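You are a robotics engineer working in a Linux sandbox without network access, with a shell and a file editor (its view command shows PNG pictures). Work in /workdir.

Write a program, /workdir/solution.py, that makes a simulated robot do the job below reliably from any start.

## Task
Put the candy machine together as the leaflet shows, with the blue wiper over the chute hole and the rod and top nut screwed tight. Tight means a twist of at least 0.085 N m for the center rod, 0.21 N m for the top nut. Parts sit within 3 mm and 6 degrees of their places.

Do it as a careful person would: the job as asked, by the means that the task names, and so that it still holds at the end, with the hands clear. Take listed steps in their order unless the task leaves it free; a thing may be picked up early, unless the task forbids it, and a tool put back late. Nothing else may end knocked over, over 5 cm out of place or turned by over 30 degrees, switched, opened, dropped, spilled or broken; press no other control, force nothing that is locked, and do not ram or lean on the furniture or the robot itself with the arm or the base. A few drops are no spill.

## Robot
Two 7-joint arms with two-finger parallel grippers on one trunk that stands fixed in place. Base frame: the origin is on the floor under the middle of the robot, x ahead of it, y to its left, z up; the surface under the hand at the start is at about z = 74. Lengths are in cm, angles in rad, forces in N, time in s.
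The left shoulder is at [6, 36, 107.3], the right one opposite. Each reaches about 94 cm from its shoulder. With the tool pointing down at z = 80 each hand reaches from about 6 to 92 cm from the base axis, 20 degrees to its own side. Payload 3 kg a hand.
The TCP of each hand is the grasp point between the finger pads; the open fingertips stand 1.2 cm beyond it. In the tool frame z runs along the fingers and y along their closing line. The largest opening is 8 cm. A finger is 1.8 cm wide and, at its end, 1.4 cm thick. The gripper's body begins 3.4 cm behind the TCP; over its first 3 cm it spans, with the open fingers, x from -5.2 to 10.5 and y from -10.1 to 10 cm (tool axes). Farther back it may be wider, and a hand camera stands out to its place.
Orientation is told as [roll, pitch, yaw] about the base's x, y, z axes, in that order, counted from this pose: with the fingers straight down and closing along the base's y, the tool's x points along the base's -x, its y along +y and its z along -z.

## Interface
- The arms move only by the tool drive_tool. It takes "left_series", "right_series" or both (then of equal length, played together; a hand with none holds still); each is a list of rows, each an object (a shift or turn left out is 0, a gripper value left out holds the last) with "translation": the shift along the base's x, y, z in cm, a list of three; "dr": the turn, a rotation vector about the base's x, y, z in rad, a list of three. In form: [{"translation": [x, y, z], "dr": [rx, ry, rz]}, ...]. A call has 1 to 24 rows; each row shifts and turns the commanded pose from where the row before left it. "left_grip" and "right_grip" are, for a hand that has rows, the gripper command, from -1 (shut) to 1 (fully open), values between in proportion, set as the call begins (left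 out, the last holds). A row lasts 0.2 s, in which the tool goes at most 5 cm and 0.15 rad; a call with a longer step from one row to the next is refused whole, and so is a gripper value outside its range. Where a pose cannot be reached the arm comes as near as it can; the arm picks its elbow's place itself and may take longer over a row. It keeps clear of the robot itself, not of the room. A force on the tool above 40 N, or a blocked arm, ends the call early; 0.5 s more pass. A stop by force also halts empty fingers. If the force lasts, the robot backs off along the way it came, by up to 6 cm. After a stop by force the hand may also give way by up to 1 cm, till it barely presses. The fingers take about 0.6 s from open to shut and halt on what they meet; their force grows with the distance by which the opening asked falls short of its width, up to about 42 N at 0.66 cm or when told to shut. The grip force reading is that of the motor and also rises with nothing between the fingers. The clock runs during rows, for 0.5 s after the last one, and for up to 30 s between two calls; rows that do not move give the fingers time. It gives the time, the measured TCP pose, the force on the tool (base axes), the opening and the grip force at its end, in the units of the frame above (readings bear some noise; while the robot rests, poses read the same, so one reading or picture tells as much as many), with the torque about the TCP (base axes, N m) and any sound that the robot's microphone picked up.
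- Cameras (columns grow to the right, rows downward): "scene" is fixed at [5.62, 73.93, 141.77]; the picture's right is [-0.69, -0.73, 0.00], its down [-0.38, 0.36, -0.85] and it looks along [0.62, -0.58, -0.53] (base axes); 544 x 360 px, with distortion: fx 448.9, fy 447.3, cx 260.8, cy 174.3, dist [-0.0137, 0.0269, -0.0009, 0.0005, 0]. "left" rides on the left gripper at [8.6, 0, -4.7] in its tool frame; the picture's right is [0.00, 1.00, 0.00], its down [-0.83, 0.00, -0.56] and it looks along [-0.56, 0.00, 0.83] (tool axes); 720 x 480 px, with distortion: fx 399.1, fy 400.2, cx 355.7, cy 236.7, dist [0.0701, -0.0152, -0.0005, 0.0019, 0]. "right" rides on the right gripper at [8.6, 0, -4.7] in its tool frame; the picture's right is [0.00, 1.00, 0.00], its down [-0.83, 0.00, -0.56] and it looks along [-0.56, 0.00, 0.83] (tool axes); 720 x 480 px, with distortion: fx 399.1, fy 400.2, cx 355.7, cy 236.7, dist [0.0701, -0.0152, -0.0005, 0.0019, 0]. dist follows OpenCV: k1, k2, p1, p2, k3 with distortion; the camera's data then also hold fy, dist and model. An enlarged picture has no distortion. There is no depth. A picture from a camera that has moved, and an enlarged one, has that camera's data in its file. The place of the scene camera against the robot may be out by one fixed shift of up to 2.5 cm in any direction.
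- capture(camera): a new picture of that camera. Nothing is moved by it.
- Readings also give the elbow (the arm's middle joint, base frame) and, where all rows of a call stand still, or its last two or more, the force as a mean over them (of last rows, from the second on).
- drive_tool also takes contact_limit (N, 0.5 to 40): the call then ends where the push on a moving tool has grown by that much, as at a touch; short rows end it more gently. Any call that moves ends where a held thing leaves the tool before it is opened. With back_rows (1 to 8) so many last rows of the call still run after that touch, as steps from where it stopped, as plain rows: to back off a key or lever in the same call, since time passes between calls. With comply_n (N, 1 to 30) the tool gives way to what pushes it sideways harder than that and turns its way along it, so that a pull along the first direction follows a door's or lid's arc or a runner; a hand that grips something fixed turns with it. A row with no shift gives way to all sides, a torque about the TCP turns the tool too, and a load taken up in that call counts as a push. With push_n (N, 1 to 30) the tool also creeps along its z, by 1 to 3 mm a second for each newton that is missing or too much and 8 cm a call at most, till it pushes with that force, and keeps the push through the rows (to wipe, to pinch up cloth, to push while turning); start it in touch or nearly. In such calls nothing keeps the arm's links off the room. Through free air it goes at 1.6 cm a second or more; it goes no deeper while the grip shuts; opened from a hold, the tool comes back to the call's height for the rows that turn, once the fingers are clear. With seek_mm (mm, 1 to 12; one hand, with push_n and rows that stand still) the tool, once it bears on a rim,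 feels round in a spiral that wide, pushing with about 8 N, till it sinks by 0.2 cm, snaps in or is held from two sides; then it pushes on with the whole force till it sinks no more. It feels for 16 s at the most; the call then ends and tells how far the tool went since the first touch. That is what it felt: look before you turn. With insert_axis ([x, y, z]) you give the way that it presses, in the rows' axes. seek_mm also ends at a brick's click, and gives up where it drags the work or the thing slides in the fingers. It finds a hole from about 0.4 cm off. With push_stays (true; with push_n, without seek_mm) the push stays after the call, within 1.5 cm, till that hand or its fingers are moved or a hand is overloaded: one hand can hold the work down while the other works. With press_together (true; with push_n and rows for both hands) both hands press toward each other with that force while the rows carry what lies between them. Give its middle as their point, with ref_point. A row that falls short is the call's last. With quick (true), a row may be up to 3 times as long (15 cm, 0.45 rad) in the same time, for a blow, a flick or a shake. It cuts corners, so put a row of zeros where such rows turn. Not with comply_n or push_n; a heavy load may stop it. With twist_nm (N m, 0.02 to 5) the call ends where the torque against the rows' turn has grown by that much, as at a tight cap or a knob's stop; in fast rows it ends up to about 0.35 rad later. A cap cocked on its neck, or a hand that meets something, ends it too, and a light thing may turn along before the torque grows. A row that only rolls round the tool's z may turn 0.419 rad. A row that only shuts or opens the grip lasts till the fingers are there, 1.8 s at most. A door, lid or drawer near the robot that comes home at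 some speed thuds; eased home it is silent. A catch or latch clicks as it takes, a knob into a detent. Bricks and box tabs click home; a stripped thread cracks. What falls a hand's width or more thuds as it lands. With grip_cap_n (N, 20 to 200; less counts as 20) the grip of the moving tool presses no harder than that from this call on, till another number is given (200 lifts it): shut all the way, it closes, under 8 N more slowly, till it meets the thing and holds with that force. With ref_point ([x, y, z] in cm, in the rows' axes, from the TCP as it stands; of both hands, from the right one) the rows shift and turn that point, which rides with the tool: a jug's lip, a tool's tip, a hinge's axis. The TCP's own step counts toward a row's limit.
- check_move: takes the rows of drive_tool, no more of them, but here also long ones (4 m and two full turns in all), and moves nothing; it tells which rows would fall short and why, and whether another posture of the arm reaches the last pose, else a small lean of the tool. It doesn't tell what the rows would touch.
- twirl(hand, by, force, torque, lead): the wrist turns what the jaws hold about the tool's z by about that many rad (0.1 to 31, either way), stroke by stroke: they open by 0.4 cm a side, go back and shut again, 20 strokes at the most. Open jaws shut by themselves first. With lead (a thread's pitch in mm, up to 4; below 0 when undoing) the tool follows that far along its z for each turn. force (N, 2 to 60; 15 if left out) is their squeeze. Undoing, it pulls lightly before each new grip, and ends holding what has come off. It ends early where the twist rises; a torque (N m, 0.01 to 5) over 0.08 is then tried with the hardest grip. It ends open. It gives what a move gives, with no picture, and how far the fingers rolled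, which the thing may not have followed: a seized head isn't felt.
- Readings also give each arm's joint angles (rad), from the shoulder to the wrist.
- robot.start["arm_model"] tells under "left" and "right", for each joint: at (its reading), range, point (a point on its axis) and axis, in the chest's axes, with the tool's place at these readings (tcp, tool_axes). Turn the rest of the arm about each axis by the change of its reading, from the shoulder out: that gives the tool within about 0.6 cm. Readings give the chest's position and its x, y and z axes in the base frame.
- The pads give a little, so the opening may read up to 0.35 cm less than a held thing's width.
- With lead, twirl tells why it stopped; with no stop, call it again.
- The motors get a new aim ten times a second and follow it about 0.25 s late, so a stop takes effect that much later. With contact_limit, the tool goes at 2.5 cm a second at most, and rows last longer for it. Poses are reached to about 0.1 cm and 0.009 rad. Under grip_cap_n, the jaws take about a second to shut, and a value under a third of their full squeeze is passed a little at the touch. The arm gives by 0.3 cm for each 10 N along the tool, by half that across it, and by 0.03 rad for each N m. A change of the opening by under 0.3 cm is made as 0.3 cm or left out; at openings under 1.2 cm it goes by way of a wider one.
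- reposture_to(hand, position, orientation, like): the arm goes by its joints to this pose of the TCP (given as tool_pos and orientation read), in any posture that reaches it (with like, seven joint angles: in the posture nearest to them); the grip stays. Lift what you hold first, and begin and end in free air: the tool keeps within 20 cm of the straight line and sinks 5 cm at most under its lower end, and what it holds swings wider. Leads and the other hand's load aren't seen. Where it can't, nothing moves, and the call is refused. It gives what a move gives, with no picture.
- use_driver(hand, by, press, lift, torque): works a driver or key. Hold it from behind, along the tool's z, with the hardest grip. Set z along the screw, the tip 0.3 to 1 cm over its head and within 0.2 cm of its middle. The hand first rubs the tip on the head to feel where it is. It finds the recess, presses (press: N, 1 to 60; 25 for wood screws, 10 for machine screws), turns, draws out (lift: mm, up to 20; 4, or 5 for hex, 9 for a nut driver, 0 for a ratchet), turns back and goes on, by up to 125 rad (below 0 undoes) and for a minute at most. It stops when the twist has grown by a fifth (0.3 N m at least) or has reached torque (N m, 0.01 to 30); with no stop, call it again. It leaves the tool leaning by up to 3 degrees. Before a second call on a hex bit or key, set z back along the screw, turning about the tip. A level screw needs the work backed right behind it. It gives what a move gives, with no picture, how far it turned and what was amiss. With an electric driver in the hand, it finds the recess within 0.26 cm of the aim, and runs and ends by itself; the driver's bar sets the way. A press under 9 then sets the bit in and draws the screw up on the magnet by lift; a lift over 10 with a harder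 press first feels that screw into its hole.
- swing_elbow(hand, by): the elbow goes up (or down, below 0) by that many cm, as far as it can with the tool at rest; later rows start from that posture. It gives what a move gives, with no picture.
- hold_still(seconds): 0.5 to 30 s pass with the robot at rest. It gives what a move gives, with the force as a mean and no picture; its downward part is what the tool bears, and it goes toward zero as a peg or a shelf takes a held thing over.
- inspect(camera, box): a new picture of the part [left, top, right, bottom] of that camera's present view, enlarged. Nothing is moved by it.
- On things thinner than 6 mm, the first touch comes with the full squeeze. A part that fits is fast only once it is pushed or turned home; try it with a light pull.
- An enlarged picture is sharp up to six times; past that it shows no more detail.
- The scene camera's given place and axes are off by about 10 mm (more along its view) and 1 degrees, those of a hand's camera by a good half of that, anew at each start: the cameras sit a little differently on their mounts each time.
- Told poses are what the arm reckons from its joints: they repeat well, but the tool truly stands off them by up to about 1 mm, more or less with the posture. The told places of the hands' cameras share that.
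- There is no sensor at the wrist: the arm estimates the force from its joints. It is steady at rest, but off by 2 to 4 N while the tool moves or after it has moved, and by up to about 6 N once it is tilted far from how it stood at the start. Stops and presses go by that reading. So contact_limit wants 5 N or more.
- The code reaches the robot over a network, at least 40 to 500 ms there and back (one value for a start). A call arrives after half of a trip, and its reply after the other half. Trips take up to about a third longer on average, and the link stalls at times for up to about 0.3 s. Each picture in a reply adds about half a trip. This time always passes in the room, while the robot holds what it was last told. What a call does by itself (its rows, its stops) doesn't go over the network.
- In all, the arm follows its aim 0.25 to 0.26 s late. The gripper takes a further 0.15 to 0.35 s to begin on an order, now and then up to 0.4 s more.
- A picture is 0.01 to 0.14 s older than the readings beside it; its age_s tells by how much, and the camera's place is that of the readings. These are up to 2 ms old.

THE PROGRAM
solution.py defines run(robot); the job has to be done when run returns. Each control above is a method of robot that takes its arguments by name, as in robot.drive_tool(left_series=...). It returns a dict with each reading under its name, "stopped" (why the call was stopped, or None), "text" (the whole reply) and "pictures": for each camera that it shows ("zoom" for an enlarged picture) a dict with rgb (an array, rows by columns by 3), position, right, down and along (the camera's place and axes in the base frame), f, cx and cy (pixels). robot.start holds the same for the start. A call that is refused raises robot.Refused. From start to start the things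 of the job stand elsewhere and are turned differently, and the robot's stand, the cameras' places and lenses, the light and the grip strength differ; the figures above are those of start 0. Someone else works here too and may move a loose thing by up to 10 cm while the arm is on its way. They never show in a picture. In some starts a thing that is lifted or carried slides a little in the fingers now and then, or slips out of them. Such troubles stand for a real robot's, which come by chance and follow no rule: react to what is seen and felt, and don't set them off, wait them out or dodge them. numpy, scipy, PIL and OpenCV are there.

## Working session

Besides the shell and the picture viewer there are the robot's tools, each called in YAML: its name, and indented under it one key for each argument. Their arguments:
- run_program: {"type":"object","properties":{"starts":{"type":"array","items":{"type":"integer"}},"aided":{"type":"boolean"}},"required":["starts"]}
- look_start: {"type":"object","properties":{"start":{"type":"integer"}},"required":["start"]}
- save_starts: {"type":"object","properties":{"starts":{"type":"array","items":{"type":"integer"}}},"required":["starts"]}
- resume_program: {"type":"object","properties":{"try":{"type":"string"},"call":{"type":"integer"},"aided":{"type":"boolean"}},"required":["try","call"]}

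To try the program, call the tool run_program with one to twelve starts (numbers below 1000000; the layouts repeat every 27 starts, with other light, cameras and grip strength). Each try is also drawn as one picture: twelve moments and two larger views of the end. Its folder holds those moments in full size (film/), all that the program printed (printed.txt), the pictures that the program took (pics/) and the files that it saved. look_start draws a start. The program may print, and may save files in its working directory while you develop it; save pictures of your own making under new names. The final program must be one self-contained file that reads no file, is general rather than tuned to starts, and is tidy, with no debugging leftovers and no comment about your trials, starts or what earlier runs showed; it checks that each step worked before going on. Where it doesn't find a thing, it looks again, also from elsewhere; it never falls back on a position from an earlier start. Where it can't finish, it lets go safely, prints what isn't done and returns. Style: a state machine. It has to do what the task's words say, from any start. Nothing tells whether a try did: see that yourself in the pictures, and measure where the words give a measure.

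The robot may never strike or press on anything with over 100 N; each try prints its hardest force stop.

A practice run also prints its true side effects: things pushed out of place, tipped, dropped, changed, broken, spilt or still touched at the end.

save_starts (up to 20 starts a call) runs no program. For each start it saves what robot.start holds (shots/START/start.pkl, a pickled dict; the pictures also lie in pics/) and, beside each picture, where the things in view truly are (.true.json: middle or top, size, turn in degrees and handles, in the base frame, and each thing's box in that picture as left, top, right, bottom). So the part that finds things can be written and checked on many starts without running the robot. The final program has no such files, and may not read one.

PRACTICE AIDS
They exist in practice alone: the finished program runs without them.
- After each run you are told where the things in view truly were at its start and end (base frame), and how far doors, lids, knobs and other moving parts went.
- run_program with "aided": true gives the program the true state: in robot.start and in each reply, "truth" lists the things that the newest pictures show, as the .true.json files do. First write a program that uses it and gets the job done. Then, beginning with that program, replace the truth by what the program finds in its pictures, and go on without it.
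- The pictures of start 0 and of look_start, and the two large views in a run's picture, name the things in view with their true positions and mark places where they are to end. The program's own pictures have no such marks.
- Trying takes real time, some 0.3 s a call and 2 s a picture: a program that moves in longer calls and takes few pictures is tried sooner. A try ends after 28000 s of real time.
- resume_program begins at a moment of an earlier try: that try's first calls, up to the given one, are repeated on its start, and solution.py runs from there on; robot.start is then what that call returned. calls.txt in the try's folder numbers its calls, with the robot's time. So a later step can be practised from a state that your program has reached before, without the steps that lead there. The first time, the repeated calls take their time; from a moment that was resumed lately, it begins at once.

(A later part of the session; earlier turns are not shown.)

```bash
cd /workdir && cat src/g_find* src/h_crew*
```

```text
# ---------------------------------------------------------------- finding things by their colour

CELL = 0.25


class Chart:
    """A level grid in some frame, onto which views are laid as if all lay at one height."""

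    def __init__(self, frame, x0, x1, y0, y1):
        self.frame = frame
        x, y = np.meshgrid(np.arange(x0, x1, CELL), np.arange(y0, y1, CELL), indexing='ij')
        self.cells = np.stack([x, y, 0 * x], -1)

    def laid(self, view, layer, height):
        """A layer of the view's size as it lies on the grid."""
        pixels = view.project(apply(self.frame @ lift(height), self.cells)).astype(np.float32)
        return cv2.remap(layer.astype(np.float32), pixels, None, cv2.INTER_LINEAR)


def ring_mean(values, inner, outer):
    reach = int(outer / CELL) + 1
    distance = CELL * np.hypot(*np.mgrid[-reach:reach + 1, -reach:reach + 1])
    kernel = ((distance >= inner) & (distance <= outer)).astype(np.float32)
    return cv2.filter2D(values, -1, kernel / kernel.sum(), borderType=cv2.BORDER_CONSTANT)


def machine_guesses(view, table):
    """Poses of the machine that the red in a view suggests."""
    chart = Chart(lift(table), 15, 105, -85, 85)
    red = np.clip((view.tones[..., 0] - 0.3) / 0.3, 0, 1) * view.free()
    layers = [chart.laid(view, red, z) for z in (0.6, 4.5, 9)]
    score = sum(ring_mean(layer, 0, 5.6) for layer in layers) / 3
    if score.max() < 0.5:
        return []
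    centre = chart.cells.reshape(-1, 3)[score.argmax()] + table * UP
    tongue = ring_mean(layers[0], 0, 3.0)
    yaws = bearing(view.eye - centre) + rad(np.arange(-110, 111, 2))
    cells = np.round(((centre + SEAT_X * np.array([heading(yaw) for yaw in yaws])) - chart.cells[0, 0]) / CELL)
    red = tongue[tuple(np.clip(cells[:, :2].astype(int), 0, np.array(tongue.shape) - 1).T)]
    return [pose(centre) @ spin(yaws[np.convolve(red, np.hanning(15), 'same').argmax()])]


def unlike_wood(view):
    return ((view.tones / [0.08, 0.13, 0.5]) ** 2).sum(-1)


def tinted(view, colour):
    """For each pixel, how much more it is like a colour than like wood."""
    colour = np.array(colour)
    off = (((view.tones - colour) / (0.25 * abs(colour) + [0.1, 0.1, 0.4])) ** 2).sum(-1)
    return 1 / (1 + np.exp(np.minimum(off - np.minimum(unlike_wood(view), 7), 30)))


def table_bounds(room, views):
    """How far the table is seen to reach from the machine, to the first long edge: back, front, left and right."""
    chart = Chart(room.frame, -45, 45, -90, 90)
    frees = [view.free(solid.corners for solid in room.solids()) for view in views]
    seen = sum(chart.laid(view, free, 0) for view, free in zip(views, frees))[..., None]
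    tones = sum(chart.laid(view, free[..., None] * view.tones / [0.08, 0.13, 0.3], 0) for view, free in zip(views, frees))
    tones = np.where(seen > 0.5, tones / np.maximum(seen, 0.5), np.nan)
    x, y = chart.cells[:, 0, 0], chart.cells[0, :, 1]
    bounds = []
    for places, lines in ((x, tones[:, abs(y) < 50]), (y, tones[abs(x) < 25].swapaxes(0, 1))):
        steps = norm(np.roll(lines, 3, 0) - np.roll(lines, -3, 0), axis=-1)
        edges = np.array([np.isfinite(line).sum() < 20 or np.nanpercentile(line, 25) > 1 for line in steps])
        for outward in (-1, 1):
            bounds.append(outward * float(abs(places[edges & (outward * places > 16)]).min(initial=places[-1]) + 0.5))
    return tuple(bounds)


def patches(room, views, part, radius, height, count=4):
    """Scores and places, best first, of patches of the part's colour and size on the table."""
    chart = Chart(room.frame, *room.bounds)
    hulls = [solid.corners for solid in room.solids(part)]
    low, high = np.reshape(room.bounds, (2, 2)).T
    total, weight = 0.0, 0.25
    for view in views:
        ground = apply(inverse(room.frame), view.at_height(np.mgrid[:view.size[0], :view.size[1]].T, room.table))
        free = view.free(hulls) * ((ground[..., :2] > low + 0.5) & (ground[..., :2] < high - 0.5)).all(-1)
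        tint = tinted(view, part.patch.colour)
        layers = (tint * free, np.maximum(tint, 0.7 * (unlike_wood(view) > 7)) * free, free)
        tint, alien, free = (chart.laid(view, layer, height) for layer in layers)
        seen = ring_mean(free, 0, radius)
        score = ring_mean(tint, 0, radius) / np.maximum(seen, 0.3)
        for inner, outer, share in ((radius + 0.5, radius + 1.7, 0.7), (radius + 1.7, radius + 5, 0.2)):
            score -= share * ring_mean(alien, inner, outer) / np.maximum(ring_mean(free, inner, outer), 0.3)
        total, weight = total + seen * score, weight + seen
    score, found = total / weight, []
    while len(found) < count and score.max() > 0.1:
        best = chart.cells.reshape(-1, 3)[score.argmax()]
        found.append((float(score.max()), apply(room.frame, best + height * UP)))
        score[norm(chart.cells - best, axis=-1) < radius + 2] = 0
    return found


def plain_spots(room, views, radius):
    """Places on the table, each with a cost that grows where its colour is uneven, as on a board's edge."""
    chart = Chart(room.frame, *room.bounds)
    frees = [view.free() for view in views]
    seen = sum(chart.laid(view, free, BOARD_Z / 2) for view, free in zip(views, frees))
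    tones = sum(chart.laid(view, free[..., None] * view.tones / [0.03, 0.03, 0.08], BOARD_Z / 2)
                for view, free in zip(views, frees)) / np.maximum(seen, 0.5)[..., None]
    uneven = (ring_mean(tones ** 2, 0, radius) - ring_mean(tones, 0, radius) ** 2).sum(-1)
    cost = np.where(ring_mean(seen.clip(max=1), 0, radius + 4) > 0.97, uneven, np.inf)
    cost[chart.cells[..., 0] < -3] = np.inf
    cells, cost = chart.cells[::12, ::12].reshape(-1, 3), cost[::12, ::12].ravel()
    return [(cost[i], apply(room.frame, cells[i])) for i in cost.argsort()[:80] if np.isfinite(cost[i])]


def resting(room, part, point, rotation):
    """The pose of a part that lies so turned with its patch over a point."""
    T = pose(rotation=rotation)
    shift = point - apply(T, part.patch.centre)
    shift[2] = room.table + BOARD_Z / 2 - apply(T, part.points())[:, 2].min()
    return pose(shift) @ T


def likely_yaws(part):
    """The turns about its axis at which to try a part's shape, and the spread round each."""
    yaws = np.arange(12) * np.pi / 6 if part.turns == 1 else [0.0]
    return yaws, np.pi / len(yaws) / part.turns if part.turns else 0.001


def settled(shape, fit, views):
    """A fit with the support that it has when each view may be a little off by itself."""
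    fit = refine(shape, fit.pose, views, (0.15, 0.08))
    alone = [refine(shape, fit.pose, [view], (0.2, 0.12, 0.08), (0.1, 0.1, 0.1, 0.01, 0.01, 0.01)) for view in views]
    return Fit(fit.pose, max(fit.support, np.mean([each.support for each in alone])))


def recognise(room, part, point, views):
    """The best fit of a part round a patch: lying flat or leaning, upright or upside down."""
    yaws, between = likely_yaws(part)
    leans = [0.32 * heading(a) for a in np.arange(7) * 2 * np.pi / 7]
    fits = []
    for flip, tilts in itertools.product((0, np.pi), ([0 * UP], leans)):
        guesses = [resting(room, part, point, turn(tilt) @ turn(UP * yaw) @ turn([flip, 0, 0]))
                   for tilt in tilts for yaw in yaws]
        fits.append(settled(part.shape, search_among(part.shape, guesses, views, (1.0, 1.0, 0.6, 0.16, 0.16, between)), views))
        if fits[-1].support > 0.85 and part.name != 'nut':
            break
    return best_fit(fits)


def recognise_at_seat(room, part, views):
    """The best fit of a part that is in its seat or caught above it."""
    yaws, between = likely_yaws(part)
    guesses = [room.machine @ part.seat @ lift(height) @ spin(yaw) for height in (0.3, 1.5, 2.7, 3.9, 5.1) for yaw in yaws]
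    return settled(part.shape, search_among(part.shape, guesses, views, (0.7, 0.7, 0.7, 0.2, 0.2, between)), views)


# ---------------------------------------------------------------- moving and looking about

TABLE_GUESS = 74.0


class Crew:
    """Both hands in the room: takes them from place to place and lets them look."""

    def __init__(self, robot):
        self.robot = robot
        self.hands = [Hand(robot, 'left'), Hand(robot, 'right')]
        self.room = Room()
        self.overview = []

    def other(self, hand):
        return self.hands[hand is self.hands[0]]

    def home(self, hand, yaw=rad(25)):
        return tool_pose(hand.shoulder + [HOME_REACH, -2 * hand.outward, 8], -hand.outward * yaw, 0.1)

    def park(self, hand):
        if norm((hand.pose - self.home(hand))[:3, 3]) > 1 and not self.go(hand, self.home(hand)):
            raise NoWay(f'no way leads the {hand.side} hand home')

    def go(self, hand, target):
        """Takes a hand to a pose by a free way; tells whether there was one."""
        corners = [target] if self.room.machine is None else plan_route(hand, self.room.with_hand(self.other(hand).pose), target)
        if corners is None or not hand.can_follow(corners):
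            return False
        stopped = hand.follow(corners)
        if stopped:
            raise Trouble(f'the {hand.side} hand was stopped on its way: {stopped}')
        if hand.elbow_swing() > rad(20) and hand.posture(target)[1] > 0.5:
            hand.raise_elbow()
            hand.move(target)
        return True

    def go_to_best(self, options):
        """Goes to the first of the planned tool poses that can be reached, with the other hand out of the way."""
        for option in options[:12]:
            self.park(self.other(option.hand))
            if self.go(option.hand, option.tool):
                return option
        raise NoWay('no way leads to the next place')

    def face(self, point, distance, slant, unlike=(), part=None):
        """Brings a camera to look at a point, and gives its hand."""
        return self.go_to_best(plan_views(self.hands, self.room, point, distance, slant, unlike, part)).hand

    def look_at_machine(self, hand, point, size):
        """An enlarged view round a point of the machine's frame, with the parts and the load that may hide it."""
        load = [(hand.load.shape, hand.held_pose())] if hand.load else []
        return hand.look(apply(self.room.machine, point), size, self.room.screens()[1:] + load)

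    def put_machine(self, T):
        self.room.put_machine(levelled(T))
        if not self.overview:
            self.room.put_table(T)

    def find_machine(self):
        """Looks for the base where it last stood, then all round."""
        known = self.room.machine
        if known is not None and self.measure_machine(known):
            return
        for yaw, hand in itertools.product(rad([25, -15, 60, -50]), self.hands):
            if self.go(hand, self.home(hand, yaw)):
                if any(self.measure_machine(guess) for guess in machine_guesses(hand.look(), TABLE_GUESS)):
                    return
        raise Trouble('the base is nowhere to be seen')

    def measure_machine(self, guess):
        """Looks closely at what may be the base; tells whether it was."""
        room, known = self.room, self.room.machine
        if known is None:
            self.put_machine(guess)
        hand = self.face(apply(guess, [2, 0, 6]), 42, rad(30))
        places = machine_guesses(hand.look(), TABLE_GUESS)
        places += [pose(place[:3, 3], guess[:3, :3]) for place in places]
        fits, views = [], []
        for place in [*places, guess] if known is None else [guess, *places]:
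            self.put_machine(place)
            views.append(self.look_at_machine(hand, [2, 0, 6], 24))
            fits.append(search(MACHINE, place, views[-1:], (2, 2, 2 if known is None else 0.3, 0.02, 0.02, 0.2), 8000, grain=1.5))
            if fits[-1].support > 0.55:
                break
        fit, view = max(zip(fits, views), key=lambda pair: pair[0].support)
        if fit.support > 0.35:
            self.put_machine(fit.pose)
            hand = self.face(apply(fit.pose, [2, 0, 7]), 34 if room.part('rod').placed else 24, rad(30), [view.eye])
            fit = refine(MACHINE, room.machine, [view, self.look_at_machine(hand, [2, 0, 7], 20)], (0.5, 0.3, 0.15, 0.08),
                         (2, 2, 2, 0.002, 0.002, 0.2))
        if fit.support > 0.42:
            self.put_machine(fit.pose)
        elif known is None:
            room.machine = None
        else:
            self.put_machine(known)
        return fit.support > 0.42

    def wide_view(self, point, unlike=()):
        return self.face(point, 38, rad(20), unlike).look(screens=self.room.screens()[:1])

    def sweep(self, sides=(38, 15, -15, -38), ahead=3.0):
        """Wide views of the table at these places beside the machine."""
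        return [self.wide_view(apply(self.room.frame, [ahead, side, 0])) for side in sides]

    def survey(self):
        """Finds the leaflet, the table's bounds and, as far as they show, the parts."""
        room = self.room
        views = self.sweep()
        fit = search(leaflet_shape(), room.frame @ pose([-10.5, 0, 0]), views, (2, 15, 0.1, 0.002, 0.002, 0.1), 8000,
                     grain=2.5, axes=room.frame[:3, :3])
        if fit.support > 0.45:
            room.put_leaflet(levelled(shifted(fit.pose, (room.table - fit.pose[2, 3]) * UP)), LEAFLET_HALF + 0.3)
        room.bounds = table_bounds(room, views)
        self.overview = views
        for name in ('globe', 'lid', 'dish', 'wheel', 'wiper', 'gear', 'rod', 'nut'):
            self.find_part(room.part(name), views)
        if room.part('rod').pose is not None:
            room.extras = [drum(room.part('rod').pose, 0.4, 0, 1.5)]

    def close_views(self, part, point, margin=3.5):
        """Enlarged views of a place from two sides."""
        views = []
        for _ in range(2):
            hand = self.face(point, 22 + part.size(), rad(30), [view.eye for view in views], part)
            views.append(hand.look(point, part.size() + margin, self.room.screens(part)))
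        return views

    def find_near(self, part, point):
        """Looks closely at a place where a part's patch may lie; tells whether the part is there."""
        middle = apply(resting(self.room, part, point, np.eye(3)), part.shape.middle)
        try:
            fit = recognise(self.room, part, point, self.close_views(part, middle))
        except NoWay:
            return False
        return part.note(fit)

    def find_part(self, part, wide_views):
        found = patches(self.room, wide_views, part, part.patch.radius, part.patch.centre[2] + 0.7)
        return any(self.find_near(part, point) for _, point in found)

    def find_at_seat(self, part):
        middle = apply(self.room.machine @ part.seat, part.shape.middle + 1.5 * UP)
        return part.note(recognise_at_seat(self.room, part, self.close_views(part, middle, 7)))

    def find_again(self, part):
        """Looks for a part where it was, then round there, then all over the table, then from other places."""
        if part.pose is not None:
            if norm((part.pose - self.room.machine @ part.seat)[:2, 3]) < 9 and self.find_at_seat(part):
                return
            point = part.middle() * [1, 1, 0] + self.room.table * UP
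            views = [self.wide_view(point)]
            views.append(self.wide_view(point, [views[0].eye]))
            if self.find_part(part, views) or self.find_near(part, apply(part.pose, part.patch.centre)):
                return
        if not (self.find_part(part, self.sweep()) or self.find_part(part, self.sweep((-45, -25, 0, 25, 45), -6))):
            raise Trouble(f'the {part.name} is nowhere to be seen')
```

```bash
cd /workdir && cat src/i_work* src/j_job*
```

```text
# ---------------------------------------------------------------- handling the parts

TOUCH = 7.0
TWIST_DOUBT = 0.05
TWIST_SPARE = 0.15
SPARE_TRAVEL = 0.3


class Worker(Crew):
    """Picks parts up, fits them and screws them down."""

    def reach_round(self, part, grasps):
        """Brings open fingers round a part by the best grasp that can be reached, and gives that grasp."""
        if not grasps:
            raise Trouble(f'no grasp suits the {part.name}')
        for hand in self.hands:
            if any(grasp.hand is hand for grasp in grasps[:12]):
                hand.set_width(opening_for(part.grip_now()))
        grasp = self.go_to_best([grasp._replace(tool=backed_off(grasp.tool)) for grasp in grasps])
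        hand, tool = grasp.hand, backed_off(grasp.tool, -STANDOFF)
        view = hand.look(part.middle(), part.size() + 2, self.room.screens(part))
        fit = refine(part.shape, part.pose, [view], spread=(0.1, 0.1, 0.05, 0.02, 0.02, 0.05))
        if fit.support < 0.5:
            raise Trouble(f'the {part.name} is no longer where it was')
        tool[:3, 3] = apply(fit.pose @ inverse(part.pose), tool[:3, 3])
        part.pose = fit.pose
        if hand.glide(tool, np.zeros(3), contact_limit=TOUCH) and norm((hand.measured - tool)[:3, 3]) > 0.5:
            raise Trouble(f'the hand touched something on its way to the {part.name}')
        return grasp

    def clasp(self, hand, part, grip):
        hand.set_width(0, grip_cap_n=grip.force)
        if abs(hand.width - grip.width + 0.1) > 0.4:
            raise Trouble(f'the fingers missed the {part.name}')

    def pick(self, part, grasps):
        hand = self.reach_round(part, grasps).hand
        self.clasp(hand, part, part.grip_now())
        hand.take(part, part.pose)
        self.lift_clear(hand)
        self.sight_load(hand)
        return hand

    def lift_clear(self, hand):
        """Lifts the load off the table, or off the post if it is round that."""
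        part = hand.load
        if self.room.over_well(hand.held_pose()):
            hand.shift(max(self.room.table + part.stops[0] - hand.held_pose()[2, 3], 0) * UP, 0.5, contact_limit=15)
        else:
            hand.shift((2.5 if part.name == 'rod' else 1.5) * UP, 0.3, contact_limit=15)
            ends = np.array([shifted(backed_off(hand.pose, 3), UP), shifted(hand.pose, 4 * UP)])
            margins = np.minimum(self.room.clearance(ends, hand.points()), hand.ease(ends)).clip(max=1.5)
            hand.move(ends[margins.argmax()], 1.0)

    def sight_load(self, hand):
        """Finds how the part sits in the fingers, and tells how far it has slid; only a clear picture counts for that."""
        part, held, axes = hand.load, hand.held_pose(), hand.measured[:3, :3]
        views = [hand.look(apply(held, part.shape.middle), part.size() + 1.5, self.room.screens())]
        fit = refine(part.shape, held, views, (0.12, 0.08, 0.05), (0.1, 0.04, 0.1, 0.005, 0.01, 0.015), axes)
        fit = unless_better(fit, search(part.shape, held, views, (0.4, 0.04, 0.4, 0.02, 0.15, 0.05), 1500, grain=0.5, axes=axes))
        if fit.support < 0.7:
            fit = unless_better(fit, search(part.shape, held, views, (1.2, 0.2, 1.2, 0.3, 0.5, 0.2), 12000, grain=0.7, axes=axes))
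        if fit.support < 0.45:
            raise Trouble(f'the {part.name} is not in the fingers as it should be')
        hand.hold = inverse(hand.measured) @ fit.pose
        return norm(apply(fit.pose, part.points()) - apply(held, part.points()), axis=1).max()

    def sight_machine(self, hand, part):
        """Measures the machine anew round a part's close fit from where the hand is, so that the camera's errors cancel."""
        room = self.room
        views = [self.look_at_machine(hand, [2, 0, 7], 20),
                 self.look_at_machine(hand, [part.seat[0, 3], 0, part.gate - 0.7], 2 * part.shape.radius + 3)]
        shapes = [MACHINE, FITTED_ROD if part.gate > POST_Z else MACHINE]
        rough = search(MACHINE, room.machine, views[:1], (1.5, 1.5, 0.05, 0.002, 0.002, 0.15), 4000)
        fit = unless_better(*(refine(shapes, T, views, (0.3, 0.15, 0.08, 0.05), (0.3, 0.3, 0.1, 0.002, 0.002, 0.02))
                              for T in (room.machine, rough.pose)))
        if fit.support < 0.4:
            raise Trouble('the base is no longer where it was')
        room.put_machine(levelled(fit.pose, part.gate))

    def tool_over(self, hand, seat, height):
        """The tool's pose with its load at a height over a seat; beside the post it comes in along the fingers."""
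        part = hand.load
        upright = height if part.on_post() else min(height, part.gate + 0.3)
        tool = hand.tool_for(self.room.machine @ lift(upright - seat[2, 3]) @ seat)
        return backed_off(tool, (height - upright) / max(-tool[2, 2], 0.5))

    def carry(self, hand):
        """Takes the load over its seat, and gives the seat as turned for that."""
        part = hand.load
        turnings = np.array([spin(yaw) for yaw in YAWS[seatings(part)]])
        costs = place_cost(hand, self.room, part, turnings @ inverse(hand.hold), leeway=0.35)
        return self.go_to_best(ranked(Option(cost, hand, self.tool_over(hand, seat, part.stops[0]), seat)
                                      for cost, seat in zip(costs, part.seat @ turnings))).detail

    def aim(self, hand, seat, height):
        """Holds the load at a height over its seat and measures both."""
        if hand.move(self.tool_over(hand, seat, height), 0.5, contact_limit=TOUCH):
            raise Trouble(f'the {hand.load.name} touched something over its seat')
        self.sight_load(hand)
        self.sight_machine(hand, hand.load)

    def lower(self, hand, seat):
        """Lowers the load into its seat, or onto its thread; tells whether it got there."""
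        part = hand.load
        end = seat[2, 3] + (part.thread.length if part.thread else 0)

        def gap():
            return hand.held_pose()[2, 3] - self.room.table - end

        stopped = hand.glide(self.tool_over(hand, seat, part.gate + 0.3), hand.hold[:3, 3], contact_limit=TOUCH)
        if stopped and gap() > part.gate - end + 0.4:
            return False
        stopped = stopped or hand.shift(-min(0.7, gap() - 0.1) * UP, 0.1, contact_limit=TOUCH)
        for _ in range(3):
            if not stopped and gap() > 0.4:
                stopped = hand.shift(-(gap() - 0.2) * UP, 0.3, contact_limit=TOUCH)
            if not stopped:
                hand.shift(-(gap() + 0.6) * UP, 0.05, contact_limit=TOUCH)
            slid = gap() > 0.2 and self.sight_load(hand) > 0.25
            before = gap()
            if before < 0.2 or slid:
                break
            hand.feel_in()
            stopped = None
            if gap() > before - 0.15:
                break
        return gap() < 0.2

    def let_go(self, hand):
        hand.release()
        hand.set_width(min(hand.width + RELEASE, WIDEST))
        hand.back_off(STANDOFF)

    def pass_over(self, giver):
        """Hands a load that is held from below to the other hand, and gives that hand."""
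        taker, part = self.other(giver), giver.load
        taker.set_width(opening_for(part.grip))
        self.park(giver)
        meeting = self.go_to_best(plan_meetings(giver, taker, self.room))
        planned = meeting.tool @ giver.hold
        self.sight_load(giver)
        tool = giver.held_pose() @ inverse(planned) @ meeting.detail
        if not self.go(taker, backed_off(tool)) or taker.glide(tool, np.zeros(3), contact_limit=TOUCH):
            raise Trouble(f'the {taker.side} hand did not get round the {part.name}')
        self.clasp(taker, part, part.grip)
        place = giver.held_pose()
        self.let_go(giver)
        taker.take(part, place)
        self.sight_load(taker)
        return taker

    def set_down(self, hand):
        """Stands the load on a free spot of the table."""
        part = hand.load
        rests = plan_rests(hand, self.room, plain_spots(self.room, self.overview, part.shape.radius + 1.5))
        self.go_to_best([rest._replace(tool=shifted(rest.tool, 3 * UP)) for rest in rests])
        hand.shift(-2.6 * UP, 0.4, contact_limit=TOUCH) or hand.shift(-2.2 * UP, 0.1, contact_limit=TOUCH)
        self.let_go(hand)

    def stroke(self, hand, part, path, squeeze, **options):
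        """Grips a part, turns it along a path and lets go. Gives the twist that letting go took off the wrist."""
        self.clasp(hand, part, part.grip._replace(force=squeeze))
        hand.drive(path[1:], **options)
        wound, held = hand.torque[2], hand.width > part.grip.width - 0.5
        hand.set_width(part.grip.width + 1.0)
        if not held or norm((hand.measured - path[0])[:3, 3]) > 0.4:
            raise Trouble(f'the {part.name} has moved between the fingers')
        return wound - hand.torque[2]

    def screw(self, part):
        """Turns a part down its thread stroke by stroke, and gives the hand.

        Near the seat, short strokes try the twist that it bears. The pads slip before
        the thread strips or the base turns, so the squeeze grows only as it has to.
        """
        plan = self.reach_round(part, plan_strokes(self.hands, self.room, part))
        hand, start, thread = plan.hand, plan.hand.pose, part.thread
        angles = STROKE_STEP * np.arange(plan.detail + 1)
        level = np.array([pose(start[:3, 3], turn(-angle * UP) @ start[:3, :3]) for angle in angles])
        travel = np.clip(self.room.seat_error(part)[1], 0, thread.length)
        lead, turned, squeeze, twists = THREAD_PITCH / (2 * np.pi), 0.0, thread.squeeze, []
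        while not part.tight and turned * lead < travel + SPARE_TRAVEL:
            sunk = np.minimum((turned + angles) * lead, travel)
            self.stroke(hand, part, shifted(level, -sunk[:, None] * UP), squeeze, twist_nm=thread.twist + TWIST_SPARE)
            steps = norm(turn_of(level @ inverse(hand.pose)), axis=1).argmin()
            path = shifted(level, -sunk[steps] * UP)
            hand.drive(path[steps::-1])
            turned += max(angles[steps], 1.5)
            if turned * lead > travel - 0.05 or steps < plan.detail:
                twists = sorted(twists + [self.stroke(hand, part, path[k:k + 2], squeeze) for k in range(4)])
                hand.drive(path[3::-1])
                seated = twists[-2] > 2.3 * TWIST_DOUBT
                part.tight = seated and twists[-1] > thread.twist + TWIST_DOUBT
                squeeze += 5 if seated else 1.5
        hand.back_off(STANDOFF)
        part.pose = shifted(part.pose, -travel * UP)
        return hand

    def sight_seated(self, hand, part):
        """Measures where a part has ended in the machine."""
        self.sight_machine(hand, part)
        views = [hand.look(part.middle(), part.size() + 2, self.room.screens(part))]
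        fit = unless_better(refine(part.shape, part.pose, views, spread=(0.2, 0.2, 0.3, 0.05, 0.05, 0.1)),
                            search(part.shape, part.pose, views, (0.3, 0.3, 0.6, 0.05, 0.05, 0.1), grain=0.6), 0.03)
        if fit.support < 0.45:
            raise Trouble(f'the {part.name} is not seen in its seat')
        part.pose = fit.pose

    def withdraw(self, hand):
        """Takes a hand away from whatever it was at, with its load if it still has one."""
        hand.pose = hand.measured
        if any(hand.elbow_sticks_out([hand.pose])):
            hand.raise_elbow()
        if hand.load:
            hand.set_width(0)
            self.lift_clear(hand)
        elif self.room.machine is not None and self.room.clearance(hand.pose[None], hand.points())[0] < AMPLE:
            hand.set_width(min(hand.width + 1.5, WIDEST))
            hand.back_off(STANDOFF, contact_limit=2 * TOUCH)


# ---------------------------------------------------------------- the job

TRIES = 6


class State(Enum):
    PREPARE = auto()
    SURVEY = auto()
    CHOOSE = auto()
    LOCATE = auto()
    FIND = auto()
    BRING_OUT = auto()
    SET_DOWN = auto()
    PICK = auto()
    FIT = auto()
    SCREW = auto()
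    CHECK = auto()
    RECOVER = auto()
    FINISH = auto()
    END = auto()


class Job:
    """The state machine. Each state is a method that does one step, checks it and gives the next state."""

    def __init__(self, robot):
        self.robot = robot
        self.worker = Worker(robot)
        self.room = self.worker.room
        self.part = self.hand = None
        self.failures = Counter()

    def run(self, state=State.PREPARE):
        while state is not State.END:
            try:
                state = getattr(self, state.name.lower())()
            except (Trouble, self.robot.Refused) as trouble:
                print(f'{state.name.lower()}: {trouble}')
                self.failures[self.part] += 1
                state = State.RECOVER if self.failures[self.part] <= TRIES else State.FINISH

    def prepare(self):
        worker = self.worker
        for hand in worker.hands:
            hand.move(shifted(hand.pose, max(worker.home(hand)[2, 3] - 2 - hand.pose[2, 3], 0) * UP))
            hand.move(worker.home(hand))
            if hand.calibrate() < 0.5:
                raise Trouble(f'the {hand.side} camera does not show its fingers')
            hand.set_width(WIDEST)
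        return State.SURVEY

    def survey(self):
        self.worker.find_machine()
        self.worker.survey()
        return State.CHOOSE

    def shut_in(self, part):
        """Whether no grasp will suit a part when its turn comes."""
        return (part.pose is not None and self.failures[part] < 2
                and not plan_grasps(self.worker.hands, self.room.before(part), part))

    def choose(self):
        waiting = [part for part in self.room.parts if not part.done()]
        if not waiting:
            return State.FINISH
        part = self.part = waiting[0]
        if part.pose is None:
            return State.FIND
        if part.placed:
            return State.SCREW
        if part.name == 'globe':
            for later in filter(self.shut_in, waiting[1:]):
                self.part = later
                return State.BRING_OUT
        return State.PICK

    def locate(self):
        self.worker.find_machine()
        return State.FIND

    def find(self):
        self.worker.find_again(self.part)
        self.room.judge(self.part)
        return State.CHOOSE

    def bring_out(self):
        """Gets a part out of a place or a pose from which it cannot go straight to its seat."""
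        worker, part = self.worker, self.part
        from_below = part.grip_now() is part.under
        self.hand = worker.pick(part, plan_any_grasps(worker.hands, self.room, part))
        if from_below:
            self.hand = worker.pass_over(self.hand)
        return State.SET_DOWN

    def set_down(self):
        self.worker.set_down(self.hand)
        return State.LOCATE

    def pick(self):
        grasps = plan_grasps(self.worker.hands, self.room, self.part)
        if not grasps:
            return State.BRING_OUT
        self.hand = self.worker.pick(self.part, grasps)
        return State.FIT

    def fit(self):
        worker, hand, part = self.worker, self.hand, self.part
        seat = worker.carry(hand)
        for height in part.stops:
            worker.aim(hand, seat, height)
        if not worker.lower(hand, seat):
            raise Trouble(f'the {part.name} does not go down into its seat')
        worker.let_go(hand)
        return State.CHECK

    def screw(self):
        self.hand = self.worker.screw(self.part)
        if not self.part.tight:
            raise Trouble(f'the {self.part.name} does not get tight')
        return State.CHECK

    def check(self):
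        part, tight = self.part, self.part.tight
        self.worker.sight_seated(self.hand, part)
        self.room.judge(part)
        if not part.placed or tight and not part.tight:
            aside, above, angle = self.room.seat_error(part)
            raise Trouble(f'the {part.name} is {aside:.2f} cm beside its seat, {above:.2f} cm above it '
                          f'and {np.degrees(angle):.0f} degrees off')
        return State.CHOOSE

    def recover(self):
        """Backs off and takes up the step anew. A load is tried in its seat once more, and then put down."""
        worker, part = self.worker, self.part
        for hand in worker.hands:
            worker.withdraw(hand)
        if part is None:
            return State.SURVEY if all(hand.mount is not NOMINAL_MOUNT for hand in worker.hands) else State.PREPARE
        self.hand = next((hand for hand in worker.hands if hand.load), None)
        if self.hand:
            due = all(other.done() for other in self.room.parts[:self.room.parts.index(part)])
            return State.FIT if due and self.failures[part] % 2 and self.hand.hold[2, 2] < -0.5 else State.SET_DOWN
        part.placed = False
        if part.pose is not None:
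            self.room.let_fall(part)
        return State.LOCATE

    def finish(self):
        """Puts down what is still held, takes the hands away and tells what is not done."""
        worker = self.worker
        for step in (worker.withdraw, lambda hand: hand.load and worker.set_down(hand), worker.park):
            for hand in worker.hands:
                try:
                    step(hand)
                except (Trouble, self.robot.Refused) as trouble:
                    print(f'finish: {trouble}')
        for part in self.room.parts:
            if not part.done():
                print(f'not done: the {part.name} is not {"screwed tight" if part.placed else "in its place"}')
        return State.END


def run(robot):
    Job(robot).run()
```

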